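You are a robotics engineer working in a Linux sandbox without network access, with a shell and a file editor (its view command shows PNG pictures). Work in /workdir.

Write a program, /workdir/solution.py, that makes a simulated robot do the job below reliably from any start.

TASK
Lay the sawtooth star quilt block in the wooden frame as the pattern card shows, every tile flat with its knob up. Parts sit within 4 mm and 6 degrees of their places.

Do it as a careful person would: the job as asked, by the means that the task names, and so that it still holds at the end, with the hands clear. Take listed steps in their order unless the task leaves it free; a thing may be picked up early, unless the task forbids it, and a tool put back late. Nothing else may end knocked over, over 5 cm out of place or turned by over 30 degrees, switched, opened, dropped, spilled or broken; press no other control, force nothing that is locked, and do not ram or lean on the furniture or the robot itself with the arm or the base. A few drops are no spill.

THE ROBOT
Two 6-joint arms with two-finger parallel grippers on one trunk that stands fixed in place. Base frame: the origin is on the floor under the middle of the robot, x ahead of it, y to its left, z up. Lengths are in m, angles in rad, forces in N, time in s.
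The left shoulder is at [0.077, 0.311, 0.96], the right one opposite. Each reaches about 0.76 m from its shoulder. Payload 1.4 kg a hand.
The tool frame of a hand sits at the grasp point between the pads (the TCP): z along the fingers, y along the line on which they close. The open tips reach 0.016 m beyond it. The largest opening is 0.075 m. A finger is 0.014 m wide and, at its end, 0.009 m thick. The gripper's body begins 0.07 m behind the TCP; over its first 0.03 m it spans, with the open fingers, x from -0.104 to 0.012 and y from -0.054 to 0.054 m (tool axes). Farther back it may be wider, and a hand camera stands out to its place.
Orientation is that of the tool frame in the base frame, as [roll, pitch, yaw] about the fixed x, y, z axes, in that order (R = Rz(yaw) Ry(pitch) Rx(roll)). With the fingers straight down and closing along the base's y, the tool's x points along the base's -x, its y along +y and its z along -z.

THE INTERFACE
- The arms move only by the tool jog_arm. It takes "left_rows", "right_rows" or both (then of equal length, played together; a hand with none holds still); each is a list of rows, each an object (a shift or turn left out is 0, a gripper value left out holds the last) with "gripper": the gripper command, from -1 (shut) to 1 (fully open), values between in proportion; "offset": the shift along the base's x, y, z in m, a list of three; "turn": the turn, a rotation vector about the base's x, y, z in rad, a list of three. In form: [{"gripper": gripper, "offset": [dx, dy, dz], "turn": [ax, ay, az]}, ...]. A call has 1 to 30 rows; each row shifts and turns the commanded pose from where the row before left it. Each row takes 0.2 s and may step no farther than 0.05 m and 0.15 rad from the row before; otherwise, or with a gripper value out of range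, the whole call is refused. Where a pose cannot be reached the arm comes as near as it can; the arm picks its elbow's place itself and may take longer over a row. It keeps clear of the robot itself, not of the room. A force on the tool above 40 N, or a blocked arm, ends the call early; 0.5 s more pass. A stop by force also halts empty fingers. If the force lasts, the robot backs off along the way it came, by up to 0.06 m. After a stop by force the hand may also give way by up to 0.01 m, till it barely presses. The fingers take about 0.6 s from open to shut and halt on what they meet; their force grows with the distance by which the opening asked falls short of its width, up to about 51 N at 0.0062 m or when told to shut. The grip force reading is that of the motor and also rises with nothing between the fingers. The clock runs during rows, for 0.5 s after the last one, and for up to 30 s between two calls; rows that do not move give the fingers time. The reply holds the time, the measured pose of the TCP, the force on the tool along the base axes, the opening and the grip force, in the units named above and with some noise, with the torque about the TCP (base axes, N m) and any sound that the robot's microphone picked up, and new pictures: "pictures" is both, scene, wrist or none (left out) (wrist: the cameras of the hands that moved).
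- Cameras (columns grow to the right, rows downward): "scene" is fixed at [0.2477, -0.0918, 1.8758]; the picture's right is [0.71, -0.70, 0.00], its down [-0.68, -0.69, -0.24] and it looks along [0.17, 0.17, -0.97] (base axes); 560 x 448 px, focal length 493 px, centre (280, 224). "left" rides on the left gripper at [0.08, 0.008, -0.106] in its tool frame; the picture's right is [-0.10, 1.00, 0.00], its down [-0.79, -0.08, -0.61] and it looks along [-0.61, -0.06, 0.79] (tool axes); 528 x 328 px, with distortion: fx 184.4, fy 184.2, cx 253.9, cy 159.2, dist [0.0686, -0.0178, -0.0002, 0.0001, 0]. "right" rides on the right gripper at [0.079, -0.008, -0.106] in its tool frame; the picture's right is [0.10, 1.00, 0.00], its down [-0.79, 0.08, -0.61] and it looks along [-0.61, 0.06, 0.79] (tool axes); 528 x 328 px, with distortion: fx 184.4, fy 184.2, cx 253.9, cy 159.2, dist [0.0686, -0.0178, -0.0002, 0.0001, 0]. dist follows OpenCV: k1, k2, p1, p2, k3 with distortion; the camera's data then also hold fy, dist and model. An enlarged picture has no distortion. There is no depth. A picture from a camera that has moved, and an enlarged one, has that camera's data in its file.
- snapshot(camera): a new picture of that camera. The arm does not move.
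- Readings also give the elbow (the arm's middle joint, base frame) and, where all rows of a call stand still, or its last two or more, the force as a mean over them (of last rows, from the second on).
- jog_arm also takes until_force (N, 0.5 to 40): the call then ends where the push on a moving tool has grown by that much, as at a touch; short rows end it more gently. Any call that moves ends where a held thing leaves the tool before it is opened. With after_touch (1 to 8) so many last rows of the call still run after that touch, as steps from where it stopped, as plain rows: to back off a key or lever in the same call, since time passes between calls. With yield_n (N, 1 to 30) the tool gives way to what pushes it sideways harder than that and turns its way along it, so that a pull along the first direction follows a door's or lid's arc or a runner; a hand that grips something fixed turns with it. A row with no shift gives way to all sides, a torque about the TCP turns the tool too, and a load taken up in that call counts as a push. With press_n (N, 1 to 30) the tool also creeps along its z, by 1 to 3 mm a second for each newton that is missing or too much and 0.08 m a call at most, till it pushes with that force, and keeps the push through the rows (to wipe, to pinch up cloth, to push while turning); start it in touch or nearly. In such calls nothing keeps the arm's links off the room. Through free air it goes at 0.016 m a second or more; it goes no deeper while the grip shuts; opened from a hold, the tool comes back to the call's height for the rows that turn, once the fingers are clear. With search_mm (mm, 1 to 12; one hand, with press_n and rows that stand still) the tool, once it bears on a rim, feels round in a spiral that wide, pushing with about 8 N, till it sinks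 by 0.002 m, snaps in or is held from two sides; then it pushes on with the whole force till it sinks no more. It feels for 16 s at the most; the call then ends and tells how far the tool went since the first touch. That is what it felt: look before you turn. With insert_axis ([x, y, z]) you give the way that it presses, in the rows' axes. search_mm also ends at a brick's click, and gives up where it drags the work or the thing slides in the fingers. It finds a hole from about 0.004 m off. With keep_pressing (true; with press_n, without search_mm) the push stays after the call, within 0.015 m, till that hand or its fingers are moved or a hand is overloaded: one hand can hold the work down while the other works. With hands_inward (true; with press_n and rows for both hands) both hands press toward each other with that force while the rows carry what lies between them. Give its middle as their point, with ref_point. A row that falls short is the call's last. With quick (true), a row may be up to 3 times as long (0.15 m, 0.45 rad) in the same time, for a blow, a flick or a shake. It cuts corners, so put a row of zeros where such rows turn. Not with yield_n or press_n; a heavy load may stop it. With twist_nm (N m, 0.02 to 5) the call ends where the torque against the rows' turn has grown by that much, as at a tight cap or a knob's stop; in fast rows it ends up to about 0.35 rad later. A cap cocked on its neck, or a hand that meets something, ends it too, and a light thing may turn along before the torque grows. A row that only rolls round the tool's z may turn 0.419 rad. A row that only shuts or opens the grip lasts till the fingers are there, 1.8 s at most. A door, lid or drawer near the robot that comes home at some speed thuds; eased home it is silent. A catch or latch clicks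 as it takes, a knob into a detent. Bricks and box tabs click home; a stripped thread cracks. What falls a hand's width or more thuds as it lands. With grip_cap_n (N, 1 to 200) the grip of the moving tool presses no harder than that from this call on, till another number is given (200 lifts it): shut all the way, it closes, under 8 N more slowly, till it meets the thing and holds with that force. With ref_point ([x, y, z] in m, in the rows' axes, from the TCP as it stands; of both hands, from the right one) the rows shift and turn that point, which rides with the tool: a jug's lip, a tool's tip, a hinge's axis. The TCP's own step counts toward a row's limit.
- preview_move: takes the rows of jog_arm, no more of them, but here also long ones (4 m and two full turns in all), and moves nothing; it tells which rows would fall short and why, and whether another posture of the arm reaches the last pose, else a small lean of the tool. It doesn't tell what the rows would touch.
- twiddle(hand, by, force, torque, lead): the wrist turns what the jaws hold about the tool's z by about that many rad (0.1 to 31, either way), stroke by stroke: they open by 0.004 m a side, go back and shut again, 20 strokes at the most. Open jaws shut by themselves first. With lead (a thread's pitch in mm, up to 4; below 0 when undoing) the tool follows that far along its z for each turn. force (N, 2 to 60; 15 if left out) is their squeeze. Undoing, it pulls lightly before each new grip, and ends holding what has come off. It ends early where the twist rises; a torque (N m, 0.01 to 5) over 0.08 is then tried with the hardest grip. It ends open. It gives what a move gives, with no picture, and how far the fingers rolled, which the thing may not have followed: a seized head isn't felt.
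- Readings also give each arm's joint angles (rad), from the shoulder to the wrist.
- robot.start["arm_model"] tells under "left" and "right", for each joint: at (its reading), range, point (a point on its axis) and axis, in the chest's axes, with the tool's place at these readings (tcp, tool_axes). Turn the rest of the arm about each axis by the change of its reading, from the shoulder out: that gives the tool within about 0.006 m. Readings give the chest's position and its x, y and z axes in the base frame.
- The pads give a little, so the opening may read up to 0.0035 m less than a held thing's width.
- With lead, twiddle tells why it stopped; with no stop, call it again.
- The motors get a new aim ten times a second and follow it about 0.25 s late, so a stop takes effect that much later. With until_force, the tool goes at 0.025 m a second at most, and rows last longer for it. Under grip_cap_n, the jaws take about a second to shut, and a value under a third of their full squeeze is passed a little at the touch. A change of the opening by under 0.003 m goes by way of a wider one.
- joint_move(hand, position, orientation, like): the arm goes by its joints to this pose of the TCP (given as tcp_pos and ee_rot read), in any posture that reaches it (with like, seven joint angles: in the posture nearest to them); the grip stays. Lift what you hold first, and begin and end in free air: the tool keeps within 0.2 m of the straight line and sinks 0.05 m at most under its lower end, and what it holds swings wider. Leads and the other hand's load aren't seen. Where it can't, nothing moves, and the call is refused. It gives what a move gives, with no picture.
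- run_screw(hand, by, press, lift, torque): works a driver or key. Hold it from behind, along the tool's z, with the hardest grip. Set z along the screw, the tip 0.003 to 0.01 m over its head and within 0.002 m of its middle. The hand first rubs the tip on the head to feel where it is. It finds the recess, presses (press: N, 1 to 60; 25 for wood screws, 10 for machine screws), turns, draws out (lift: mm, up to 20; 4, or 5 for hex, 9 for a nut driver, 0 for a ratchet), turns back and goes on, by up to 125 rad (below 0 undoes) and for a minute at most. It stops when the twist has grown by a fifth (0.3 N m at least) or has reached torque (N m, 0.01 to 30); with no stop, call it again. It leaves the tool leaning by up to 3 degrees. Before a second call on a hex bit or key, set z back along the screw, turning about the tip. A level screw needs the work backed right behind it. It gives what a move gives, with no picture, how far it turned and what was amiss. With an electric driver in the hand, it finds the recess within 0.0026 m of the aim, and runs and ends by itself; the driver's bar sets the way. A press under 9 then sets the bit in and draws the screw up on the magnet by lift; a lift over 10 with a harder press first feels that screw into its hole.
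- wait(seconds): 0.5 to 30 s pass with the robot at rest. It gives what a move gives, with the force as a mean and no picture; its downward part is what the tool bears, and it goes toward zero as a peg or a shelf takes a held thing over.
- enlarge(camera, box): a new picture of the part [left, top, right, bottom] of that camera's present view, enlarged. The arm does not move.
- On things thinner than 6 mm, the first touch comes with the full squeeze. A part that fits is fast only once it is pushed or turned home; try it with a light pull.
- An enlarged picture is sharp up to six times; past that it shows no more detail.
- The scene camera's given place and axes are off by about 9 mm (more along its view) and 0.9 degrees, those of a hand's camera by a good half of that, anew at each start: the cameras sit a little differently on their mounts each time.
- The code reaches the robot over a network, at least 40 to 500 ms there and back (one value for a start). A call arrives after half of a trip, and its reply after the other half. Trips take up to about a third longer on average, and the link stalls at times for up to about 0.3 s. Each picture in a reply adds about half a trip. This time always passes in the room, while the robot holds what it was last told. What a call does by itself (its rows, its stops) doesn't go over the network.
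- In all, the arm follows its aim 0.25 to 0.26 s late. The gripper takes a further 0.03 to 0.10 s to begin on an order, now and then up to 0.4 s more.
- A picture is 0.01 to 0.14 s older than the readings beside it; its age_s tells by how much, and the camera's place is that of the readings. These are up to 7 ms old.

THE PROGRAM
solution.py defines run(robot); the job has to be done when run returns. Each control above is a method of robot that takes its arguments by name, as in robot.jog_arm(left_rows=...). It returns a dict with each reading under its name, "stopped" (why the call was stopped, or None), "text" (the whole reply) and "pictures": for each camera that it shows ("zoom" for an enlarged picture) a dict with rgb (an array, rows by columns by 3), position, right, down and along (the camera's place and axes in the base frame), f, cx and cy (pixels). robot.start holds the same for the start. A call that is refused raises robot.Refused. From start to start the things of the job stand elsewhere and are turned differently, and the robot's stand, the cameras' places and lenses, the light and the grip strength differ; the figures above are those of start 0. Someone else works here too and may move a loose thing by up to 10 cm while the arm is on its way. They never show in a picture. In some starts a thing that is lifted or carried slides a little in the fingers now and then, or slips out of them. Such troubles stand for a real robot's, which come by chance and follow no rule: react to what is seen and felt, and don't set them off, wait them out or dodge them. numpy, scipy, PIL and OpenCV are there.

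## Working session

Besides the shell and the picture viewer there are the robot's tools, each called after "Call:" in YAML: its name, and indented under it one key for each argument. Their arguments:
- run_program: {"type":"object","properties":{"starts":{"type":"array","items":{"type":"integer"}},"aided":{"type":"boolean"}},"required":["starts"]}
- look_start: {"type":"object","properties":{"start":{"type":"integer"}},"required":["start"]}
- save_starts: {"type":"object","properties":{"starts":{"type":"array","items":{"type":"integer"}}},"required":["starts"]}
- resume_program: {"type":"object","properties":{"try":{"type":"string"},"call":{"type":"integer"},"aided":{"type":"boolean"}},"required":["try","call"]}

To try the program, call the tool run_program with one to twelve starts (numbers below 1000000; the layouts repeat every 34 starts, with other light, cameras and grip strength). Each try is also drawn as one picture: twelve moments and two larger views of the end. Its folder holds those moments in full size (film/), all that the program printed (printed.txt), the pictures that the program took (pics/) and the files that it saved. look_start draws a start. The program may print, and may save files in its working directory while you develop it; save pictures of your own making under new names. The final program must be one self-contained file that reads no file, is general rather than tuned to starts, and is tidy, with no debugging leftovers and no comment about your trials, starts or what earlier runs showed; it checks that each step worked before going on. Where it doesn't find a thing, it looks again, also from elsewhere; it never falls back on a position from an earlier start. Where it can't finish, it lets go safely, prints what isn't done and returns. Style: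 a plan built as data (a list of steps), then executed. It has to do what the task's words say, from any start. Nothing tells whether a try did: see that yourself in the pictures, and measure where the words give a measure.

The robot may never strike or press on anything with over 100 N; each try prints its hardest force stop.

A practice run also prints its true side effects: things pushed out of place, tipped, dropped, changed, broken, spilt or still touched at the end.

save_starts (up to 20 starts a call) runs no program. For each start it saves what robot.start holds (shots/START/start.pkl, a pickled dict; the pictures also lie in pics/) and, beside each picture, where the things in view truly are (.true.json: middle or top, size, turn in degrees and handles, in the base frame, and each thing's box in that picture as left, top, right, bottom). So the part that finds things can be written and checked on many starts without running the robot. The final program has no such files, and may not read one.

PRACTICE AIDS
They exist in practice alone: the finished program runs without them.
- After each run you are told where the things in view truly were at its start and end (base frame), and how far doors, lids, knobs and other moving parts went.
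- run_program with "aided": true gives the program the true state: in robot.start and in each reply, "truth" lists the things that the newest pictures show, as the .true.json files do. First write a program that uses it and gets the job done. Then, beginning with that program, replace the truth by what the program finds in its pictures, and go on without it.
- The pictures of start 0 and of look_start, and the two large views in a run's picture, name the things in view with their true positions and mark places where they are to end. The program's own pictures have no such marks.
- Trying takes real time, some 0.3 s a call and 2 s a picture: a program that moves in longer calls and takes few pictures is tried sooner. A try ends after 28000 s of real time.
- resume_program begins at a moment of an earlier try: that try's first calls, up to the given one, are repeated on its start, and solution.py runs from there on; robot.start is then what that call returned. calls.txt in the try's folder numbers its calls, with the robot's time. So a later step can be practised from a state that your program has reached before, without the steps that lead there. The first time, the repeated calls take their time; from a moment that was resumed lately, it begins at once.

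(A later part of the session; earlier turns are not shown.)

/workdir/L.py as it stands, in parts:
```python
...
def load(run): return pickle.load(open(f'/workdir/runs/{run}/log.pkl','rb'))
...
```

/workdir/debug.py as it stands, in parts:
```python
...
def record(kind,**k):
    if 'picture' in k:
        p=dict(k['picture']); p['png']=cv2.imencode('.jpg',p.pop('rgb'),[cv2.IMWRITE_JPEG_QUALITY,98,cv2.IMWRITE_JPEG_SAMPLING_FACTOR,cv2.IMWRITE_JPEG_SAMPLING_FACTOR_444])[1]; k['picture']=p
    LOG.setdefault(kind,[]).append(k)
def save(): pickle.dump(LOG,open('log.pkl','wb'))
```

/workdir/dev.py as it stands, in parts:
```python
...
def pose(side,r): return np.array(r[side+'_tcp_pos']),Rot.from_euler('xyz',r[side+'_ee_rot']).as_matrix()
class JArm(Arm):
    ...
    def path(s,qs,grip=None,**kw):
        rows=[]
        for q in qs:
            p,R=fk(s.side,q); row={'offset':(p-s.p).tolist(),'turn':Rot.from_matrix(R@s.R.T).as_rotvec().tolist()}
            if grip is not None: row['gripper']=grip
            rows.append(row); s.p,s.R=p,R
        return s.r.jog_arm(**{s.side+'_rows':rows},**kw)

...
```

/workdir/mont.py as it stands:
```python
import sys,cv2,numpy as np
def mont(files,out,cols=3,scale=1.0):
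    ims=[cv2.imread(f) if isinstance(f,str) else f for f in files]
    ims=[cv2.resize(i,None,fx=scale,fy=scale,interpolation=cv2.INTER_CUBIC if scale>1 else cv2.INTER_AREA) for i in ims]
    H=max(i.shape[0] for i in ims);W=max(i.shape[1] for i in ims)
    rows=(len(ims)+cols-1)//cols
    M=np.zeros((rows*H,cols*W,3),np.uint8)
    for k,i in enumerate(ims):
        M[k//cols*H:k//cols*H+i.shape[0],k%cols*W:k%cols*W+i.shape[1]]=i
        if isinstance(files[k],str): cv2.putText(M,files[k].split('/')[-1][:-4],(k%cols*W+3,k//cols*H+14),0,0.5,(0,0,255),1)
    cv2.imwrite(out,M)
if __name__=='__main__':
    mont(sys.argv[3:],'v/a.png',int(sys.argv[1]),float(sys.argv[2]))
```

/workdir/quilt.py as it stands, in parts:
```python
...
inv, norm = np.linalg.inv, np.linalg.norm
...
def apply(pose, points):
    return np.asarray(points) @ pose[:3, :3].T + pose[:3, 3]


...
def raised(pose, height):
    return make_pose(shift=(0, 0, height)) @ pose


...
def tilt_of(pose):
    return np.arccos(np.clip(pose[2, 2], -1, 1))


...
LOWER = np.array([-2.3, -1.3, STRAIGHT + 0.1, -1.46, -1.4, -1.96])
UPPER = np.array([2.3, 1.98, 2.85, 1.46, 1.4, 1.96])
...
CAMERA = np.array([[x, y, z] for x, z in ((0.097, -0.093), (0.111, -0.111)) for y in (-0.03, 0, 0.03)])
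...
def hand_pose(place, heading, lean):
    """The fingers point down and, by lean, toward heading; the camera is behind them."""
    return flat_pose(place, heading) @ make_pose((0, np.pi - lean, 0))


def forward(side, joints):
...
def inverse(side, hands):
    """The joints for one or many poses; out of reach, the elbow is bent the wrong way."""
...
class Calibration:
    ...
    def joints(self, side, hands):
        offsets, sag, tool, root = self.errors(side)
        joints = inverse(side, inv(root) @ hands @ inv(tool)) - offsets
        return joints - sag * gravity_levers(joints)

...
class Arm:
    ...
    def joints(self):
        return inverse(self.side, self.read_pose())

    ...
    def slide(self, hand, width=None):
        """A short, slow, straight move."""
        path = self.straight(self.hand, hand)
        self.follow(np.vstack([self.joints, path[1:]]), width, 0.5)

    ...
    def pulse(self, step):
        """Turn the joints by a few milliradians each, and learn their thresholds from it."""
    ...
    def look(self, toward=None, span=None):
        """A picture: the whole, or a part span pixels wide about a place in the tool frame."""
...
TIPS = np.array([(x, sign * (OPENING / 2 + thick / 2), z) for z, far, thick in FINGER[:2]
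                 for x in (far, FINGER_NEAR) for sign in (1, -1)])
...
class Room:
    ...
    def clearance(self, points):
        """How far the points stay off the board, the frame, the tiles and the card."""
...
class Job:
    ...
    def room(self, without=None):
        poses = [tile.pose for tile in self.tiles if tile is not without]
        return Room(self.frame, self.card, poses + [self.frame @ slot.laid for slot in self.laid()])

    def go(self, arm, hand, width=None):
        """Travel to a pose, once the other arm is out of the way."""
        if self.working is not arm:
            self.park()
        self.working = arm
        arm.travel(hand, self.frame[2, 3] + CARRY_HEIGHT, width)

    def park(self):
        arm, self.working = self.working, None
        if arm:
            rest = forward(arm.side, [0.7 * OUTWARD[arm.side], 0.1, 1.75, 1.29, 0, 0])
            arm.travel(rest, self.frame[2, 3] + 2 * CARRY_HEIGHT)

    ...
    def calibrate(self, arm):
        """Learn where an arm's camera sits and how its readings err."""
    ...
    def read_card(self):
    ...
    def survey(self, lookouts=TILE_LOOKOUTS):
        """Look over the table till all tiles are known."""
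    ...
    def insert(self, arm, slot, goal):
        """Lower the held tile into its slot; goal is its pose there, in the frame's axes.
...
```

```bash
cd /workdir && cat src/f_job.py; cat build.py debug.py
```

```text
# ---------------------------------------------------------------- the job

CARRY_HEIGHT = 0.052        # over the board
PICK_HOVER = 0.03
# Places to look at: in the base frame for the frame; from the frame for the card and the tiles.
FRAME_LOOKOUTS = [(0.42, -0.03), (0.45, -0.2), (0.45, 0.15), (0.55, 0.0), (0.3, 0.0)]
CARD_LOOKOUTS = [(0.3, 0), (0.3, 0.15), (0.3, -0.15), (0.2, 0), (0.4, 0), (0.25, 0.35), (0.25, -0.35)]
TILE_LOOKOUTS = [(-0.08, 0.3), (0.17, 0.32), (0.2, 0.0), (-0.12, 0.0), (-0.08, -0.3), (0.17, -0.32)]
MORE_LOOKOUTS = [(x, y) for y in (-0.5, -0.18, 0.18, 0.5) for x in (-0.15, 0.05, 0.27)]


class Job:
    def __init__(self, robot):
        self.link, self.calibration = Link(robot), Calibration()
        self.arms = [Arm(self.link, side, self.calibration) for side in ROOTS]
        self.slots = block_slots()
        self.tiles = []         # the loose tiles that are known
        self.ground = []        # places where tiles have lain, so the table is there
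        self.card = None
        self.working = None     # the arm that is out over the table
        import debug; debug.CLOCK[0] = lambda: self.link.readings["time_s"]  #D

    # ------------------------------------------------------------ getting about

    @property
    def frame(self):
        return self.calibration.frame()

    def laid(self):
        return [slot for slot in self.slots if slot.laid is not None]

    def room(self, without=None):
        poses = [tile.pose for tile in self.tiles if tile is not without]
        return Room(self.frame, self.card, poses + [self.frame @ slot.laid for slot in self.laid()])

    def go(self, arm, hand, width=None):
        """Travel to a pose, once the other arm is out of the way."""
        if self.working is not arm:
            self.park()
        self.working = arm
        arm.travel(hand, self.frame[2, 3] + CARRY_HEIGHT, width)

    def park(self):
        arm, self.working = self.working, None
        if arm:
            rest = forward(arm.side, [0.7 * OUTWARD[arm.side], 0.1, 1.75, 1.29, 0, 0])
            arm.travel(rest, self.frame[2, 3] + 2 * CARRY_HEIGHT)

    def look_over(self, place, standoff, arms=None, swing=0.0):
        """Point the camera of the better placed arm at a place, turned by swing from straight on."""
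        back = make_pose(shift=(0, 0, -standoff))
        hands = np.array([hand_pose(place, heading, lean) @ back for heading in HEADINGS
                          for lean in np.radians([0, 10, 20, 30, 40, 50])])
        options = []
        for arm in arms or self.arms:
            rolls = self.calibration.joints(arm.side, hands)[:, 5]
            costs = self.room().cost(arm, hands) + (rolls - swing) ** 2 + 0.3 * (arm is not self.working)
            options.append((costs.min(), arm, hands[costs.argmin()]))
        cost, arm, hand = min(options, key=lambda option: option[0])
        if not np.isfinite(cost):
            return self.look_over(place, standoff + 0.06, arms, swing) if standoff < 0.5 else None
        self.go(arm, hand, None if arm.tile else WIDEST)
        return arm

    # ------------------------------------------------------------ finding things

    def knobs(self, frame, but=None):
        return [apply(frame @ slot.laid, knob_body()) for slot in self.laid() if slot is not but]

    def sight_frame(self, arm, view, error, search=False):
        """The frame's pose as this picture shows it, or None; the calibration learns from it."""
        held = [apply(view.hand @ arm.grip, tile_body(arm.tile.kind))] if arm.tile else []
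        guess = spot_frame(view, self.frame[2, 3]) if search else self.frame
        fit = fit_frame(view, guess, error, held + self.knobs(guess))
        spread = np.sqrt(np.diag(inv(fit.information)))
        dbg("frame", fit.support, fit.samples, 1000 * difference(fit.pose, self.frame), "sd", 1000 * spread)  #D
        if fit.support < 0.6 or fit.samples < 100 or tilt_of(fit.pose) > 0.15 or spread[3:].max() > 0.004:
            return None
        quarters = round((yaw_of(self.frame) - yaw_of(fit.pose)) / (np.pi / 2))
        fit.pose = fit.pose @ flat_pose((0, 0, 0), quarters * np.pi / 2)
        self.calibration.learn(arm.side, arm.joints, view, fit)
        return fit.pose

    def find_frame(self, arms=None):
        """Look for the frame where it was last seen, then all over the table."""
        for place in [self.frame[:2, 3], *FRAME_LOOKOUTS]:
            arm = self.look_over((*place, self.frame[2, 3]), 0.22, arms)
            if arm and self.sight_frame(arm, arm.look(), 0.02, search=True) is not None:
                return
        raise Trouble("the frame was not found")

    def calibrate(self, arm):
        """Learn where an arm's camera sits and how its readings err."""
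        for place in FRAME_LOOKOUTS:
            if self.look_over((*place, self.frame[2, 3]), 0.22, [arm]) and arm.find_fingers():
                break
        else:
            raise Trouble(f"the {arm.side} camera does not make out its fingers")
        if self.sight_frame(arm, arm.look(), 0.02, search=True) is None:
            self.find_frame([arm])
        for standoff, swing in ((0.12, 1.2), (0.12, -1.2), (0.1, 0)):
            self.look_over(self.frame[:3, 3], standoff, [arm], swing)
            view = arm.look_at(self.frame[:3, 3], 0.4)
            if self.sight_frame(arm, view, 0.02) is None:
                self.sight_frame(arm, arm.look(), 0.02, search=True)

    def read_card(self):
        for offset in CARD_LOOKOUTS:
            arm = self.look_over(self.frame[:3, 3] + (*offset, 0.08), 0.36)
            if not arm:
                continue
            wide = arm.look()
            for outline in many_coloured(wide)[:3]:
                ray = np.r_[(outline.mean(0) - wide.centre) / wide.f, 1]
                view = arm.look(apply(arm.mount, ray), 2.6 * np.ptp(outline, axis=0).max())
                for block in filter(None, (read_block(view, shape, self.slots) for shape in many_coloured(view))):
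                    self.card, colours = block
                    for slot, colour in zip(self.slots, colours):
                        slot.colour = colour
                    dbg("card", self.card[:3, 3], self.card[:3, 2], view.camera[:3, 3], [c[0] for c in colours])  #D
                    return
        raise Trouble("the pattern card could not be read")

    def missing(self, colour):
        """How many tiles of a colour are neither laid nor known to lie about."""
        wanted = sum(slot.colour == colour and slot.laid is None for slot in self.slots)
        return wanted - sum(tile.colour == colour for tile in self.tiles)

    def unknown_patches(self, view, colour):
        """Places with a patch of a colour that no known thing accounts for."""
        known = [tile.pose for tile in self.tiles if tile.colour == colour]
        known += [self.frame @ slot.laid for slot in self.laid() if slot.colour == colour]
        outline = OUTLINES[KIND_OF[colour]]
        bodies = [apply(pose, prism(outline * 1.35, -0.003, TILE_THICK + 0.003)) for pose in known]
        if colour == "yellow":
            bodies.append(apply(self.frame, prism(ring(12)[:, :2] * (PLATE_HALF + 0.003), FRAME_TOP, FRAME_TOP + 0.001)))
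        places = colour_patches(view, colour, self.frame[2, 3] + 0.005, view.covering(bodies))
        return [place for place in places if place[0] > 0.1 and apply(inv(self.card), place)[2] > -0.02
                and min(norm((place - root)[:2]) for root in ROOTS.values()) < 0.8]

    def note_tile(self, view, colour, place):
        """Add the tile that a picture shows near place to the known ones."""
        fit = spot_tile(view, colour, place - UP * 0.005, 0.03)
        height = fit.pose[2, 3] - self.frame[2, 3]
        dbg("spot", colour, fit.support, fit.samples, fit.pose[:3, 3] * 1000, np.degrees(tilt_of(fit.pose)), np.degrees(yaw_of(fit.pose)))  #D
        if fit.support < 0.5 or fit.samples < 45 or not -0.035 < height < 0.05 or tilt_of(fit.pose) > 0.9:
            return
        if any(slot.colour == colour and apart(self.frame @ slot.laid, fit.pose) < 0.012 for slot in self.laid()):
            return
        self.tiles = [tile for tile in self.tiles if tile.colour != colour or apart(tile.pose, fit.pose) > 0.02]
        self.tiles.append(Tile(colour, fit.pose))
        self.ground.append(fit.pose[:2, 3])

    def scan(self, arm):
        """Look closely at whatever the arm's camera shows that may be an unknown tile."""
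        wide, tried = arm.look(), []
        while True:
            places = [(colour, place) for colour in KIND_OF if self.missing(colour) > 0
                      for place in self.unknown_patches(wide, colour)
                      if norm(wide.local(place)) < 0.55 and all(norm(place - other) > 0.015 for other in tried)]
            if not places:
                return
            place = min((place for _, place in places), key=lambda place: norm(wide.local(place)))
            view = arm.look_at(place, 0.26)
            tried.append(place)
            for colour, other in places:
                if other is place or view.sees(view.project(other + ring(6) * 0.035)[None]).all():
                    tried.append(other)
                    self.note_tile(view, colour, other)

    def survey(self, lookouts=TILE_LOOKOUTS):
        """Look over the table till all tiles are known."""
        for offset in lookouts:
            if all(self.missing(colour) <= 0 for colour in KIND_OF):
                return
            arm = self.look_over(self.frame[:3, 3] + (*offset, 0), 0.22)
            if arm:
                self.scan(arm)
        dbg("missing", [self.missing(colour) for colour in KIND_OF])  #D

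    def search_near(self, place):
        """Find a tile again that is no longer where it was."""
        offset = place[:2] - self.frame[:2, 3]
        self.survey([offset, *TILE_LOOKOUTS])

    # ------------------------------------------------------------ routes

    def free_spots(self, kind, room):
        """Places to set a tile down, each with a cost that is least close beside the frame."""
        radius = norm(OUTLINES[kind], axis=1).max()
        ground = cv2.convexHull(np.float32([*self.ground, *square_outline(FRAME_OUTER, room.frame[:3, 3])]))
        spots = []
        for x in np.arange(-0.2, 0.21, 0.04):
            for y in np.arange(-0.4, 0.41, 0.04):
                place = room.frame[:3, 3] + (x, y, 0)
                off_frame = abs(apply(inv(room.frame), place)).max() - FRAME_OUTER
                off_tiles = min((norm((pose[:3, 3] - place)[:2]) for pose in room.tiles), default=1) - 0.045
                if min(off_frame, off_tiles) > radius + 0.008 and cv2.pointPolygonTest(ground, place[:2], False) > 0:
                    spots.append((place, 2.0 * (abs(x - 0.02) + radius > 0.155 or abs(y) + radius > 0.32)))
        return spots or [(apply(room.frame, UP * FRAME_TOP), 0.0)]

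    def routes(self, slots):
        """The routes into these slots, which take the same kind of tile."""
        room = self.room()
        spots = self.free_spots(slots[0].kind, room)
        hands = np.array([flat_pose(place) for place, _ in spots])[:, None, None] @ GRASPS
        spot_costs = {arm: room.cost(arm, hands) for arm in self.arms}
        return [Routes(self.arms, room, slot, spots, spot_costs) for slot in slots]

    def choose(self, slot):
        """The arm, the tile and the routes for a slot, with the later slots of its colour in mind."""
        if not any(tile.colour == slot.colour for tile in self.tiles):
            self.survey(TILE_LOOKOUTS + MORE_LOOKOUTS)
        tiles = [tile for tile in self.tiles if tile.colour == slot.colour]
        if not tiles:
            raise Trouble(f"no {slot.colour} tile was found")
        others = [other for other in self.slots if other.colour == slot.colour and other.laid is None and other is not slot]
        routes = self.routes([slot, *others][:len(tiles)])
        costs = np.array([[[route.best_grasp(arm, tile.pose, self.room(tile))[0] + 0.2 * (arm is not self.working)
                            for arm in self.arms] for tile in tiles] for route in routes])
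        index = linear_sum_assignment(np.minimum(costs.min(2), 100) * np.r_[1.01, np.ones(len(routes) - 1)][:, None])[1][0]
        dbg("choose", slot.colour, slot.pose[:2, 3] * 1000, costs[0, index], tiles[index].pose[:3, 3] * 1000)  #D
        if not np.isfinite(costs[0, index].min()):
            raise Trouble(f"a {slot.colour} tile is out of reach")
        return self.arms[costs[0, index].argmin()], tiles[index], routes[0]

    # ------------------------------------------------------------ taking and setting down

    def sight_tile(self, arm, tile, error):
        """Measure a loose tile anew; one that is gone is searched for."""
        view = arm.look_at(apply(tile.pose, UP * TILE_THICK), 0.17)
        sunk = abs(apply(inv(self.frame), tile.pose[:3, 3])).max() < FRAME_INNER
        fit = fit_tile(view, tile.colour, tile.pose, min(error, 0.008), slack_of(0.15, 0.2, 0.01, 0.01), sunk=sunk)
        if fit.support < 0.7:
            fit = max(fit, spot_tile(view, tile.colour, tile.pose[:3, 3], 0.03), key=lambda fit: fit.support)
        dbg("tile", tile.colour, fit.support, fit.samples, 1000 * difference(fit.pose, tile.pose))  #D
        if fit.support < 0.45 or fit.samples < 35:
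            self.tiles.remove(tile)
            self.search_near(tile.pose[:3, 3])
            raise Trouble(f"a {tile.colour} tile is not where it was")
        turns = Slot(tile.kind, fit.pose, None).turns()
        tile.pose = min(turns, key=lambda pose: norm(pose - tile.pose))

    def sight_held(self, arm, view, sunk=False, hidden=None):
        """Measure how the tile sits in the fingers."""
        tile, guess = arm.tile, view.hand @ arm.grip
        fit = fit_tile(view, tile.colour, guess, 0.003, slack_of(0.05, 0.08, 0.003, 0.003), hidden, sunk)
        if fit.support < 0.65:
            fits = [fit, fit_tile(view, tile.colour, guess, 0.012, slack_of(0.3, 0.3, 0.01, 0.01), hidden, sunk),
                    spot_tile(view, tile.colour, guess[:3, 3], 0.012, hidden)]
            fit = max(fits, key=lambda fit: fit.support)
        pose = min(Slot(tile.kind, fit.pose, None).turns(), key=lambda pose: norm(pose - guess))
        dbg("held", fit.support, fit.samples, 1000 * difference(inv(view.hand) @ pose, arm.grip), arm.width)  #D
        if fit.support < 0.35 or norm(apply(inv(view.hand) @ pose, UP * KNOB_TOP)) > 0.025:
            raise Trouble(f"the {tile.colour} tile is not in the fingers")
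        arm.grip = inv(view.hand) @ pose

    @staticmethod
    def gripping(arm):
        return 0.006 < arm.width < 0.016

    def pick(self, arm, tile, routes):
        """Take a tile by its knob."""
        for attempt in range(3):
            cost, grasp = routes.best_grasp(arm, tile.pose, self.room(tile), min(attempt, 1.0))
            if not np.isfinite(cost):
                raise Trouble(f"the {arm.side} arm cannot take the {tile.colour} tile")
            hover = tile.pose @ raised(grasp, PICK_HOVER)
            off = difference(hover, arm.hand)
            if attempt and norm(off[:3]) < 0.3 and norm(off[3:5]) < 0.014:
                break
            self.go(arm, hover, OPENING)
            self.sight_tile(arm, tile, 0.015)
        dbg("grasp", arm.side, cost, np.degrees(np.pi - tilt_of(grasp)), arm.joints_for(tile.pose @ grasp))  #D
        arm.slide(tile.pose @ raised(grasp, 0.004))
        pad = make_pose(shift=(0, 0, 0.009))
        for _ in range(3):
            self.sight_tile(arm, tile, 0.005)
            goal = tile.pose @ grasp @ pad
            axes = (tile.pose @ flat_pose((0, 0, 0), yaw_of(grasp @ hand_pose((0, 0, 0), 0, 0))))[:3, :3].T
            weights = block_diag(np.eye(3) / 0.08, axes / [[0.0018], [0.004], [0.0015]])
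            error = norm(weights @ difference(goal, arm.hand @ pad))
            dbg("pick error", error, 1000 * axes @ difference(goal, arm.hand @ pad)[3:])  #D
            arm.trim(pad, goal, weights)
            if error < 5:
                break
        dbg("pick left", 1000 * axes @ difference(goal, arm.hand @ pad)[3:])  #D
        arm.set_width(0.0)
        if not self.gripping(arm):
            dbg("width", arm.width)  #D
            self.back_off(arm)
            raise Trouble(f"the fingers missed the knob of a {tile.colour} tile")
        self.tiles.remove(tile)
        arm.tile, arm.grip = tile, inv(arm.hand) @ tile.pose
        arm.grip[1, 3] = 0
        arm.slide(raised(arm.hand, PICK_HOVER))
        self.sight_held(arm, arm.look(apply(arm.grip, UP * TILE_THICK), 190))
        dbg("grip", 1000 * difference(inv(arm.grip), grasp))  #D

    def back_off(self, arm):
        """Open the fingers and lift them off the knob."""
        arm.set_width(OPENING)
        arm.tile = arm.grip = None
        arm.slide(raised(arm.hand, PICK_HOVER + 0.005))

    def set_down(self, arm, pose):
        """Put the held tile on a free spot."""
        tile = arm.tile
        self.go(arm, raised(pose, 0.025) @ inv(arm.grip))
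        self.sight_held(arm, arm.look(apply(arm.grip, UP * TILE_THICK), 190))
        arm.slide(raised(pose, 0.003) @ inv(arm.grip))
        arm.trim(arm.grip, raised(pose, 0.001), np.diag(1 / np.array([0.1, 0.1, 0.2, 0.01, 0.01, 0.002])), 2)
        tile.pose = flat_pose((*(arm.hand @ arm.grip)[:2, 3], pose[2, 3]), yaw_of(arm.hand @ arm.grip))
        self.tiles.append(tile)
        self.back_off(arm)
        self.sight_tile(arm, tile, 0.008)

    # ------------------------------------------------------------ laying a tile in the frame

    def gaps(self, kind, pose):
        """The gaps that a tile at this pose in the frame leaves to what is about it."""
        outline = outline_at(kind, pose)
        others = [outline_at(slot.kind, slot.laid) for slot in self.laid() if apart(slot.laid, pose) < 0.075]
        to_rim = FRAME_INNER - (outline @ ring(4)[:, :2].T).max(0)
        return np.r_[to_rim, [gap(outline, other) for other in [square_outline(PLATE_HALF), *others]]]

    def roomiest(self, kind, pose):
        """The pose near this one that leaves the widest gaps."""
        def tightness(shift):
            gaps = self.gaps(kind, make_pose(shift=(*shift / 1000, 0)) @ pose)
            return np.log(np.exp(-gaps / 0.0004).sum()) + 0.3 * shift @ shift

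        shift = minimize(tightness, np.zeros(2), method="Powell", options={"xtol": 0.02, "ftol": 0.001}).x
        return make_pose(shift=(*shift / 1000, 0)) @ pose

    def sight_over_frame(self, arm):
        """A picture from over the frame, and the frame's pose in it."""
        view = arm.look((0.008, 0, 0.026), 320)
        frame = self.sight_frame(arm, view, 0.007)
        if frame is None:
            view = arm.look()
            frame = self.sight_frame(arm, view, 0.025)
        if frame is None:
            self.find_frame([arm])
            raise Trouble("the frame is not where it was")
        return view, frame

    def sight_laid(self, view, frame, slot, guess, cover=(), flat=False):
        """The fit of the tile in a slot, in the frame's axes."""
        slack = slack_of(0.005, 0.05, 0.003, 0.0003) if flat else slack_of(0.1, 0.1, 0.004, 0.004)
        hidden = view.covering([*cover, *self.knobs(frame, slot)])
        fit = fit_tile(view, slot.colour, frame @ guess, 0.002 if flat else 0.004, slack, hidden, sunk=True)
        fit.pose = inv(frame) @ fit.pose
        return fit

    def insert(self, arm, slot, goal):
        """Lower the held tile into its slot; goal is its pose there, in the frame's axes.

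        The tile goes in by the shoulder alone, whose arc is true whatever the friction.
        Before that, the other joints put it where that arc leads through the opening."""
        depth = FRAME_TOP - FLOOR_TOP
        self.go(arm, self.frame @ raised(goal, depth + 0.024) @ inv(arm.grip))
        entry, held = None, raised(goal, 0.03)
        for _ in range(16):
            view, frame = self.sight_over_frame(arm)
            self.sight_held(arm, view, held[2, 3] < FRAME_TOP + 0.003, view.covering(self.knobs(frame)) if held[2, 3] < FRAME_TOP + 0.01 else None)
            held = inv(frame) @ view.hand @ arm.grip
            if entry is None:
                cover = [apply(frame @ held, tile_body(slot.kind))]
                for other in self.laid():
                    if apart(other.laid, goal) < 0.05:
                        fit = self.sight_laid(view, frame, other, other.laid, cover, flat=True)
                        dbg("neighbour", fit.support, fit.samples, 1000 * difference(fit.pose, other.laid))  #D
                        if fit.support > 0.6 and fit.samples > 40:
                            other.laid = fit.pose
                entry = raised(self.roomiest(slot.kind, goal), depth - 0.001)
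                dbg("entry", 1000 * difference(entry, goal)[3:5], 1000 * self.gaps(slot.kind, entry).min())  #D
            heights = apply(held, tile_body(slot.kind)[:len(OUTLINES[slot.kind])])[:, 2]
            point = inv(arm.hand) @ view.hand @ arm.grip
            shift = arm.hand @ inv(view.hand) @ frame
            arc = block_diag(frame[:3, :3].T, frame[:3, :3].T) @ arm.jacobian(arm.grip)[:, SHOULDER]
            arc /= -arc[5]
            above = held[2, 3] - entry[2, 3]
            arriving = nudged(held, arc * max(above, 0))
            room = self.gaps(slot.kind, arriving).min()
            off = difference(entry, arriving)
            dbg("insert", "h", 1000 * (heights.min() - FRAME_TOP), 1000 * (heights.max() - FRAME_TOP), "off", 1000 * off, "room", 1000 * room)  #D
            if heights.max() < FRAME_TOP - 0.0015 and norm(off[3:5]) < 0.005:
                break
            ready = shift @ nudged(entry, -arc * 0.004)
            if not np.isfinite(self.room().cost(arm, (ready @ inv(arm.grip))[None])[0]):
                raise Trouble("the tile has shifted in the fingers")
            if norm(off[3:5]) > 0.015 or norm(off[:3]) > 0.15:
                self.go(arm, raised(ready, 0.02) @ inv(arm.grip))
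            elif above > 0.016 or norm(off[:3]) > 0.06:
                arm.slide(raised(ready, 0.005) @ inv(arm.grip))
                held = raised(entry, 0.007)
            elif above < 0.007 and np.ptp(heights) < 0.003 and room > 0.4 * self.gaps(slot.kind, entry).min() and norm(off[3:5]) < 0.0015:
                sink = (held[2, 3] - FRAME_TOP + 0.0045) / -arm.jacobian(arm.grip)[5, SHOULDER]
                arm.pulse(np.eye(6)[SHOULDER] * sink)
                held = goal
            else:
                lateral = np.eye(3) + np.outer(arc[3:], UP)
                lateral[2] = UP
                weights = block_diag(frame[:3, :3].T / [[0.025], [0.025], [0.012]], lateral @ frame[:3, :3].T / [[0.0004], [0.0004], [0.0022]])
                arm.trim(arm.grip, ready, weights)
        else:
            raise Trouble(f"the {slot.colour} tile does not go in")
        snug = make_pose(shift=slot.snug + UP * (0.002 - depth + 0.001)) @ entry
        arm.trim(arm.grip, shift @ snug, np.diag(1 / np.array([0.05, 0.05, 0.03, 0.0008, 0.0008, 0.0015])), 2)
        dbg("release", 1000 * difference(inv(shift) @ arm.hand @ arm.grip, goal))  #D
        self.back_off(arm)
        view, frame = self.sight_over_frame(arm)
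        self.judge(view, frame, slot, make_pose(shift=slot.snug / 2) @ goal)

    def judge(self, view, frame, slot, guess):
        """Check that a slot's tile lies flat in its place; if not, it counts as loose again."""
        fit = self.sight_laid(view, frame, slot, guess)
        off = min((difference(fit.pose, pose) for pose in slot.turns()), key=norm)
        dbg("judge", slot.colour, fit.support, fit.samples, 1000 * off)  #D
        if fit.support > 0.45 and norm(off[:2]) < 0.08 and abs(off[2]) < 0.08 and norm(off[3:5]) < 0.0035 and off[5] < 0.0025:
            slot.laid = self.sight_laid(view, frame, slot, flat_pose((*fit.pose[:2, 3], FLOOR_TOP), yaw_of(fit.pose)), flat=True).pose
            dbg("laid", 1000 * min((difference(slot.laid, pose) for pose in slot.turns()), key=norm)[2:5])  #D
            return
        slot.laid = None
        self.tiles.append(Tile(slot.colour, frame @ (fit.pose if fit.support > 0.45 else guess)))
        raise Trouble(f"the {slot.colour} tile does not lie right")

    def recover(self, arm):
        """After a trouble: a tile that has left the fingers is searched for."""
        if arm.tile:
            place = (arm.hand @ arm.grip)[:3, 3]
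            arm.slide(raised(arm.hand, max(self.frame[2, 3] + 0.04 - place[2], 0.002)))
            try:
                self.sight_held(arm, arm.look(apply(arm.grip, UP * TILE_THICK), 190))
            except Trouble:
                arm.tile = arm.grip = None
                self.search_near(place)

    def lay(self, slot):
        """Bring a tile into a slot, setting it down and taking it anew on the way if need be."""
        troubles = []
        for _ in range(10):
            try:
                if self.working and self.working.tile:
                    arm, routes = self.working, self.routes([slot])[0]
                else:
                    arm, tile, routes = self.choose(slot)
                    self.pick(arm, tile, routes)
                pose, direct = routes.destination(arm)
                dbg("destination", direct, pose[:3, 3] * 1000, arm.joints_for(pose @ inv(arm.grip)))  #D
                if not direct:
                    self.set_down(arm, pose)
                    continue
                self.insert(arm, slot, inv(routes.room.frame) @ pose)
                return
            except Trouble as trouble:
                dbg("TROUBLE", trouble)  #D
                troubles.append(trouble)
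                if len(troubles) > 5:
                    break
                if self.working:
                    self.recover(self.working)
        raise Trouble(f"a {slot.colour} tile was not laid: {troubles[-1] if troubles else 'no way to its slot'}")


def run(robot):
    job = Job(robot)
    plan = [*((job.calibrate, arm) for arm in job.arms), (job.read_card,), (job.survey,),
            *((job.lay, slot) for slot in job.slots[:LIMIT]), (job.park,)]
    try:
        for step, *arguments in plan:
            step(*arguments)
            save()  #D
    except Trouble as trouble:
        print(f"Not done: {trouble}.")
    finally:  #D
        save()  #D
import glob
open('/workdir/quilt.py','w').write(''.join(open(f).read() for f in sorted(glob.glob('/workdir/src/[a-z]_*.py'))).rstrip('\n')+'\n')
import numpy as np,pickle,cv2
LOG={}; TEXT=[]; CLOCK=[lambda:0]
def fmt(a):
    if isinstance(a,np.ndarray): return np.array2string(a,precision=2,suppress_small=True,max_line_width=300)
    if isinstance(a,(float,np.floating)): return f'{a:.3f}'
    return str(a)
def dbg(*a):
    line=f"{CLOCK[0]():6.1f} v{len(LOG.get('views',[]))-1} "+' '.join(map(fmt,a))
    with open('dbg.txt','a') as f: f.write(line+'\n')
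def record(kind,**k):
    if 'picture' in k:
        p=dict(k['picture']); p['png']=cv2.imencode('.jpg',p.pop('rgb'),[cv2.IMWRITE_JPEG_QUALITY,98,cv2.IMWRITE_JPEG_SAMPLING_FACTOR,cv2.IMWRITE_JPEG_SAMPLING_FACTOR_444])[1]; k['picture']=p
    LOG.setdefault(kind,[]).append(k)
def save(): pickle.dump(LOG,open('log.pkl','wb'))
```

```bash
cd /workdir
cat t30.py; cat truth.py; OMP_NUM_THREADS=1 python3 t30.py | head -50
```

```text
from L import *
import json
for s in range(34):
    T=json.load(open(f'shots/{s}/pics/000_scene.true.json'))['things']; F=[t for t in T if 'frame' in t['name']][0]; out=[];near=[]
    for t in T:
        if 'tile' not in t['name']: continue
        c=np.array(t['centre']); r=min(norm(c[:2]-R[:2]) for R in ROOTS.values())
        if r>0.665: out.append(f"{t['name'][:5]} r={r:.3f} ({c[0]:.3f},{c[1]:.3f}) yaw {t['yaw']:.0f}")
    if out: print(s,F['centre'][:2],out)
# reach with bank
best={}
for roll in np.radians([0,10,20,30,40,50,60,75,90]):
  for lean in np.radians(np.arange(45,70,1.0)):
    H=hand_pose((0,0,0),0,lean)@make_pose((0,0,roll))
    contact=apply(H,(0,0,0.012)); z=0.74+0.019-contact[2]
    cam=apply(H,np.vstack([CAMERA,PALM]))[:,2].min()+z-0.74
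    w=-H[:3,:3]@WRIST_TO_TCP; w=w-0.074*H[:3,2]
    r=0.02+np.sqrt(0.5155**2-(z+w[2]-0.96)**2)-w[0]+contact[0]
    tips=apply(H,np.vstack(finger_bodies(0.02)[:2]))[:,2].min()+z-0.74
    if cam>0.010: best[round(np.degrees(roll))]=(np.degrees(lean),r*1000,cam*1000,tips*1000,np.degrees(np.arcsin(H[2,1])))
for k,v in best.items(): print(k,np.array(v))
import json,pickle,numpy as np
def things(i):
    th={}
    for c in ['scene','left','right']:
        for t in json.load(open(f'/workdir/shots/{i}/pics/000_{c}.true.json'))['things']:
            th[(t['name'],tuple(t['centre']))]=t
    return list(th.values())
def start(i): return pickle.load(open(f'/workdir/shots/{i}/start.pkl','rb'))
1 [0.47, -0.14] ['large r=0.675 (0.683,-0.039) yaw -28']
4 [0.42, -0.04] ['small r=0.670 (0.669,-0.020) yaw 57']
9 [0.47, 0.01] ['large r=0.674 (0.730,0.374) yaw -75']
13 [0.52, -0.09] ['large r=0.719 (0.720,-0.014) yaw 94', 'large r=0.706 (0.766,-0.283) yaw -108', 'small r=0.700 (0.742,0.141) yaw -87']
14 [0.418, -0.091] ['small r=0.666 (0.657,-0.004) yaw 108']
18 [0.47, -0.04] ['large r=0.694 (0.693,-0.015) yaw -97', 'small r=0.680 (0.740,0.310) yaw 54']
21 [0.47, -0.04] ['large r=0.677 (0.678,0.023) yaw 154']
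23 [0.52, -0.09] ['squar r=0.665 (0.695,-0.101) yaw 103', 'small r=0.693 (0.747,-0.211) yaw -33', 'small r=0.708 (0.754,0.162) yaw 67']
24 [0.47, -0.14] ['small r=0.688 (0.711,0.077) yaw -95']
25 [0.47, -0.04] ['large r=0.674 (0.729,0.218) yaw -107']
26 [0.52, -0.09] ['squar r=0.715 (0.774,-0.264) yaw 87', 'large r=0.719 (0.735,0.051) yaw 130', 'small r=0.714 (0.751,-0.120) yaw 110', 'small r=0.690 (0.739,-0.425) yaw 6']
29 [0.47, -0.04] ['large r=0.714 (0.771,0.239) yaw -69']
31 [0.52, -0.19] ['squar r=0.698 (0.757,-0.333) yaw -71', 'small r=0.701 (0.750,-0.421) yaw -61', 'small r=0.703 (0.754,-0.186) yaw 120']
0 [ 50.   700.46  12.19  11.76   0.  ]
10 [ 49.   697.48  11.86  10.18   7.53]
20 [ 49.   698.77  11.35   8.77  14.96]
30 [ 50.   704.19  10.65   7.52  22.52]
40 [ 51.   710.11  12.35   6.51  29.97]
50 [ 54.   722.13  11.68   5.61  38.3 ]
60 [ 58.   735.5   11.48   4.97  47.26]
75 [ 61.   746.04  10.42   4.95  57.65]
90 [ 61.   750.13  11.52   5.95  61.  ]
```

```bash
cd /workdir && cat > solution.py <<'E'
import sys,os; sys.path.insert(0,'/workdir')
from quilt import *
np.set_printoptions(precision=2,suppress=True,linewidth=200)
START=int(os.getcwd().split('start')[-1])
def notes(job): return ' | '.join(l for l in job.link.readings['text'].split('\n') if not l.startswith(('left_','right_','chest','time_s','right joints allow')))
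def body_map(job,robot):
    arm=job.arms[1]; rng=np.random.default_rng(START)
    for a in job.arms: job.working=a; job.park()
    n=0
    while n<450:
        H=hand_pose((rng.uniform(0.16,0.3),rng.uniform(-0.35,0.15),rng.uniform(0.77,0.83)),rng.uniform(-np.pi,np.pi),rng.uniform(-0.4,0.7))
        q=inverse('right',H)
        if (q<LOWER).any() or (q>UPPER).any(): continue
        n+=1
        q0=q.copy(); q0[0]=min(q[0],0.0)
        qs=[arm.aim,*np.linspace(arm.aim,q0,5)[1:],*np.linspace(q0,q,9)[1:]]
        P=[forward('right',x) for x in qs]; rows=[{'turn':d[:3].tolist(),'offset':d[3:].tolist()} for d in map(difference,P[1:],P)]
        try: t=robot.preview_move(right_rows=rows)['text']
        except robot.Refused as e: t='REFUSED '+str(e)
        record('map',qs=np.array(qs),text=t)
def lean_test(job):
    arm=job.arms[1]; job.calibrate(arm); job.calibrate(job.arms[0]); job.read_card(); job.survey()
    F=job.frame; room=job.room()
    for lean in(72,):
        hands=np.array([hand_pose((x,y,F[2,3]+0.085),np.arctan2(y+0.3,x-0.06),np.radians(lean)) for x in np.arange(0.5,0.66,0.02) for y in np.arange(-0.32,-0.1,0.02)])
        sc=[min(room.clearance(apply(raised(h,0.0),np.vstack([CAMERA,TIPS]))*[1,1,0]+[0,0,F[2,3]+0.02]).min(),min(norm(apply(h,CAMERA.mean(0))[:2]-t.pose[:2,3])-0.05 for t in job.tiles)) -10*(job.calibration.joints('right',h)[2]<1.0) -10*(job.calibration.joints('right',h)[3]<-1.4) for h in hands]
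        h=hands[int(np.argmax(sc))]; dbg('where',h[:3,3],max(sc),apply(h,CAMERA.mean(0)),F[:3,3])
        job.go(arm,h,0.02)
        for k in range(30):
            arm.pulse(np.eye(6)[1]*0.006)
            H=arm.hand; dbg('down tcp z',1000*(H[2,3]-F[2,3]),'lean',np.degrees(np.pi-tilt_of(H)),'camera',1000*(apply(H,CAMERA)[:,2].min()-F[2,3]),'lens',1000*(apply(H,arm.mount[:3,3])[2]-F[2,3]),'tip',1000*(apply(H,(0.006,0,0.016))[2]-F[2,3]),np.array(job.link.readings['right_ft_force']),notes(job))
            if apply(H,(0.006,0,0.016))[2]-F[2,3]<0.006 or apply(H,arm.mount[:3,3])[2]-F[2,3]<-0.002: break
        arm.look()
        arm.slide(raised(arm.hand,0.07))
def run(robot):
    job=Job(robot)
    if START in(5,7): body_map(job,robot)
    else: lean_test(job)
    save()
E
```

```text
(no output)
```

Call:
run_program:
  starts: [5,7,2]

```text
start 5: the program ran to its end; ended at 91 s after 454 calls; force stops 0; side effects: none; picture: runs/014_start5/film.png
truly, at the start (base frame, m): quilt block frame middle [0.37, -0.09, 0.755], turned -90.0 degrees; square tile middle [0.274, 0.122, 0.76], turned 127.0 degrees; square tile middle [0.542, -0.157, 0.76], turned 111.0 degrees; square tile middle [0.602, 0.052, 0.752], turned -19.0 degrees; square tile middle [0.249, -0.38, 0.76], turned 135.0 degrees; large triangle tile middle [0.552, -0.077, 0.76], turned 153.0 degrees; large triangle tile middle [0.387, -0.267, 0.76], turned -21.0 degrees; large triangle tile middle [0.53, 0.271, 0.757], turned 87.0 degrees; large triangle tile middle [0.501, -0.365, 0.76], turned 94.0 degrees; small triangle tile middle [0.276, 0.335, 0.752], turned -144.0 degrees; small triangle tile middle [0.615, -0.345, 0.752], turned 3.0 degrees; small triangle tile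 middle [0.274, 0.244, 0.76], turned -146.0 degrees; small triangle tile middle [0.634, -0.428, 0.752], turned 38.0 degrees; small triangle tile middle [0.434, -0.413, 0.76], turned 174.0 degrees; small triangle tile middle [0.362, 0.08, 0.76], turned 160.0 degrees; small triangle tile middle [0.32, -0.47, 0.752], turned -90.0 degrees
truly, at the end (base frame, m): quilt block frame middle [0.37, -0.09, 0.755], turned -90.0 degrees; square tile middle [0.274, 0.122, 0.76], turned 127.0 degrees; square tile middle [0.542, -0.157, 0.76], turned 111.0 degrees; square tile middle [0.602, 0.052, 0.752], turned -19.0 degrees; square tile middle [0.249, -0.38, 0.76], turned 135.0 degrees; large triangle tile middle [0.552, -0.077, 0.76], turned 153.0 degrees; large triangle tile middle [0.387, -0.267, 0.76], turned -21.0 degrees; large triangle tile middle [0.53, 0.271, 0.757], turned 87.0 degrees; large triangle tile middle [0.501, -0.365, 0.76], turned 94.0 degrees; small triangle tile middle [0.276, 0.335, 0.752], turned -144.0 degrees; small triangle tile middle [0.615, -0.345, 0.752], turned 3.0 degrees; small triangle tile middle [0.274, 0.244, 0.76], turned -146.0 degrees; small triangle tile middle [0.634, -0.428, 0.752], turned 38.0 degrees; small triangle tile middle [0.434, -0.413, 0.76], turned 174.0 degrees; small triangle tile middle [0.362, 0.08, 0.76], turned 160.0 degrees; small triangle tile middle [0.32, -0.47, 0.752], turned -90.0 degrees

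start 7: the program ran to its end; ended at 169 s after 454 calls; force stops 0; side effects: none; picture: runs/014_start7/film.png
truly, at the start (base frame, m): quilt block frame middle [0.42, -0.04, 0.755], turned -90.0 degrees; square tile middle [0.298, 0.119, 0.76], turned -116.0 degrees; square tile middle [0.446, -0.286, 0.76], turned -83.0 degrees; square tile middle [0.364, 0.327, 0.756], turned 48.0 degrees; square tile middle [0.652, -0.209, 0.752], turned -128.0 degrees; large triangle tile middle [0.506, 0.236, 0.76], turned 175.0 degrees; large triangle tile middle [0.354, -0.309, 0.76], turned 26.0 degrees; large triangle tile middle [0.524, 0.333, 0.754], turned -104.0 degrees; large triangle tile middle [0.598, -0.373, 0.76], turned -40.0 degrees; small triangle tile middle [0.287, 0.234, 0.76], turned 145.0 degrees; small triangle tile middle [0.342, -0.225, 0.76], turned -101.0 degrees; small triangle tile middle [0.278, 0.314, 0.758], turned 65.0 degrees; small triangle tile middle [0.485, -0.408, 0.752], turned 151.0 degrees; small triangle tile middle [0.27, -0.221, 0.76], turned -53.0 degrees; small triangle tile middle [0.412, 0.13, 0.76], turned 160.0 degrees; small triangle tile middle [0.413, -0.197, 0.76], turned -31.0 degrees
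truly, at the end (base frame, m): quilt block frame middle [0.42, -0.04, 0.755], turned -90.0 degrees; square tile middle [0.298, 0.119, 0.76], turned -116.0 degrees; square tile middle [0.446, -0.286, 0.76], turned -83.0 degrees; square tile middle [0.364, 0.327, 0.756], turned 48.0 degrees; square tile middle [0.652, -0.209, 0.752], turned -128.0 degrees; large triangle tile middle [0.506, 0.236, 0.76], turned 175.0 degrees; large triangle tile middle [0.354, -0.309, 0.76], turned 26.0 degrees; large triangle tile middle [0.524, 0.333, 0.754], turned -104.0 degrees; large triangle tile middle [0.598, -0.373, 0.76], turned -40.0 degrees; small triangle tile middle [0.287, 0.234, 0.76], turned 145.0 degrees; small triangle tile middle [0.342, -0.225, 0.76], turned -101.0 degrees; small triangle tile middle [0.278, 0.314, 0.758], turned 65.0 degrees; small triangle tile middle [0.485, -0.408, 0.752], turned 151.0 degrees; small triangle tile middle [0.27, -0.221, 0.76], turned -53.0 degrees; small triangle tile middle [0.412, 0.13, 0.76], turned 160.0 degrees; small triangle tile middle [0.413, -0.197, 0.76], turned -31.0 degrees

start 2: the program ran to its end; ended at 169 s after 89 calls; force stops 0; side effects: none; picture: runs/014_start2/film.png
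truly, at the start (base frame, m): quilt block frame middle [0.37, -0.09, 0.755], turned -90.0 degrees; square tile middle [0.254, 0.072, 0.76], turned 142.0 degrees; square tile middle [0.599, -0.185, 0.752], turned 149.0 degrees; square tile middle [0.343, 0.154, 0.76], turned 62.0 degrees; square tile middle [0.565, -0.054, 0.757], turned -18.0 degrees; large triangle tile middle [0.384, 0.281, 0.754], turned 30.0 degrees; large triangle tile middle [0.239, -0.348, 0.76], turned 78.0 degrees; large triangle tile middle [0.455, 0.087, 0.76], turned -57.0 degrees; large triangle tile middle [0.506, -0.44, 0.758], turned 10.0 degrees; small triangle tile middle [0.234, 0.262, 0.757], turned -176.0 degrees; small triangle tile middle [0.396, -0.272, 0.76], turned 147.0 degrees; small triangle tile middle [0.61, 0.064, 0.752], turned 78.0 degrees; small triangle tile middle [0.488, -0.299, 0.76], turned 177.0 degrees; small triangle tile middle [0.264, -0.248, 0.76], turned -80.0 degrees; small triangle tile middle [0.574, 0.228, 0.75], turned 110.0 degrees; small triangle tile middle [0.415, -0.377, 0.76], turned -70.0 degrees
truly, at the end (base frame, m): quilt block frame middle [0.37, -0.09, 0.755], turned -90.0 degrees; square tile middle [0.254, 0.072, 0.76], turned 142.0 degrees; square tile middle [0.599, -0.185, 0.752], turned 149.0 degrees; square tile middle [0.343, 0.154, 0.76], turned 62.0 degrees; square tile middle [0.565, -0.054, 0.757], turned -18.0 degrees; large triangle tile middle [0.384, 0.281, 0.754], turned 30.0 degrees; large triangle tile middle [0.239, -0.348, 0.76], turned 78.0 degrees; large triangle tile middle [0.455, 0.087, 0.76], turned -57.0 degrees; large triangle tile middle [0.507, -0.44, 0.758], turned 10.0 degrees; small triangle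 tile middle [0.234, 0.262, 0.757], turned -176.0 degrees; small triangle tile middle [0.396, -0.272, 0.76], turned 147.0 degrees; small triangle tile middle [0.61, 0.064, 0.752], turned 78.0 degrees; small triangle tile middle [0.489, -0.299, 0.76], turned 177.0 degrees; small triangle tile middle [0.265, -0.248, 0.76], turned -80.0 degrees; small triangle tile middle [0.574, 0.228, 0.75], turned 110.0 degrees; small triangle tile middle [0.415, -0.377, 0.76], turned -70.0 degrees
```

```bash
cd /workdir && grep -E "where|down" runs/014_start2/dbg.txt | cut -c1-200; cat > t31.py <<'E'
from L import *
import re,pickle,collections
D=[]
for s in(5,7): D+=pickle.load(open(f'runs/014_start{s}/log.pkl','rb'))['map']
print(collections.Counter(re.sub(r'[\d.]+','',(re.search(r'\(row \d+: ([^;]*)',d['text']) or [0,d['text'][:50]])[1]) for d in D))
X=[];Y=[]
for d in D:
    m=re.search(r'\(row (\d+): ([^;]*)',d['text']); n=int(m[1]) if m else 13
    if m and 'body' not in m[2]: continue
    for i in range(4,min(n,12)+1): X.append(d['qs'][i]);Y.append(i==n)
X=np.array(X);Y=np.array(Y); print(len(X),Y.sum()); np.savez('bodymap.npz',X=X,Y=Y)
E
python3 t31.py
```

```text
 117.9 v34 where [ 0.62 -0.12  0.84] 0.010 [ 0.5  -0.16  0.77] [ 0.36 -0.1   0.75]
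 125.0 v34 down tcp z 81.862 lean 71.637 camera 11.455 lens 39.459 tip 71.127 [-0.2  0.8 -0.2] 
 126.5 v34 down tcp z 79.298 lean 71.408 camera 9.448 lens 37.422 tip 68.510 [-0.9 -0.3 -0.4] 
 127.9 v34 down tcp z 74.868 lean 70.894 camera 6.296 lens 34.172 tip 63.961 [ 0.2  0.7 -0.6] 
 129.4 v34 down tcp z 72.198 lean 70.660 camera 4.207 lens 32.043 tip 61.238 [-0.3 -0.6 -0.4] 
 130.8 v34 down tcp z 69.841 lean 70.434 camera 2.392 lens 30.213 tip 58.829 [-0.3  0.  -0.2] 
 132.2 v34 down tcp z 66.206 lean 70.092 camera -0.399 lens 27.372 tip 55.116 [ 0.3  0.  -0.3] 
 133.7 v34 down tcp z 64.919 lean 70.035 camera -1.543 lens 26.219 tip 53.817 [ 0.6  0.  -0.1] 
 135.1 v34 down tcp z 62.058 lean 69.690 camera -3.551 lens 24.159 tip 50.878 [ 0.6  0.  -1.1] 
 136.5 v34 down tcp z 58.523 lean 69.289 camera -6.088 lens 21.559 tip 47.252 [ 1.2  0.3 -0.5] 
 138.0 v34 down tcp z 56.454 lean 69.058 camera -7.569 lens 20.024 tip 45.132 [-0.2  0.7  0. ] 
 139.4 v34 down tcp z 56.355 lean 69.059 camera -7.670 lens 19.924 tip 45.033 [-0.6  0.  -0.4] 
 140.9 v34 down tcp z 55.961 lean 69.059 camera -8.065 lens 19.529 tip 44.639 [-0.6 -0.1 -0.9] 
 142.3 v34 down tcp z 55.363 lean 69.059 camera -8.664 lens 18.930 tip 44.040 [ 0.8 -0.2  0.1] 
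 143.8 v34 down tcp z 55.160 lean 69.175 camera -9.157 lens 18.458 tip 43.864 [ 1.1 -0.1  0.2] 
 145.2 v34 down tcp z 54.665 lean 69.287 camera -9.928 lens 17.700 tip 43.394 [-0.6 -0.8  2.1] 
 146.6 v34 down tcp z 54.574 lean 69.290 camera -10.048 lens 17.613 tip 43.304 [-1.  -0.3  2.1] 
 148.1 v34 down tcp z 54.462 lean 69.403 camera -10.420 lens 17.228 tip 43.216 [-1.3 -0.3  2.8] 
 149.5 v34 down tcp z 54.456 lean 69.400 camera -10.418 lens 17.227 tip 43.210 [-1.7 -1.2  3. ] 
 150.9 v34 down tcp z 54.566 lean 69.402 camera -10.333 lens 17.342 tip 43.321 [-2.2 -0.4  4.2] 
 152.4 v34 down tcp z 54.558 lean 69.399 camera -10.312 lens 17.331 tip 43.312 [-2.5 -0.1  3.5] 
 153.8 v34 down tcp z 54.369 lean 69.286 camera -10.220 lens 17.407 tip 43.098 [-3.  -1.4  4.7] 
 155.3 v34 down tcp z 54.371 lean 69.285 camera -10.215 lens 17.410 tip 43.099 [-3.5 -0.6  4.4] 
 156.7 v34 down tcp z 54.084 lean 69.287 camera -10.528 lens 17.128 tip 42.812 [-2.8 -0.1  4.2] 
 158.2 v34 down tcp z 54.085 lean 69.287 camera -10.528 lens 17.128 tip 42.814 [-2.4 -1.6  4.1] 
 159.6 v34 down tcp z 54.093 lean 69.290 camera -10.531 lens 17.130 tip 42.823 [-1.2 -0.1  3.4] 
 161.0 v34 down tcp z 54.188 lean 69.289 camera -10.432 lens 17.227 tip 42.917 [-2.7  0.1  3.5] 
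 162.5 v34 down tcp z 54.183 lean 69.289 camera -10.427 lens 17.218 tip 42.912 [-1.7 -0.5  3.7] 
 163.9 v34 down tcp z 54.188 lean 69.290 camera -10.434 lens 17.226 tip 42.918 [-1.8 -1.1  4.1] 
 165.4 v34 down tcp z 54.189 lean 69.289 camera -10.432 lens 17.228 tip 42.918 [-1.1 -0.7  4.1] 
 166.8 v34 down tcp z 54.092 lean 69.290 camera -10.533 lens 17.128 tip 42.821 [-2.6 -0.8  4. ] 
Counter({'every row is in reach': 468, "the arm would meet the robot's body": 432})
7080 420
```

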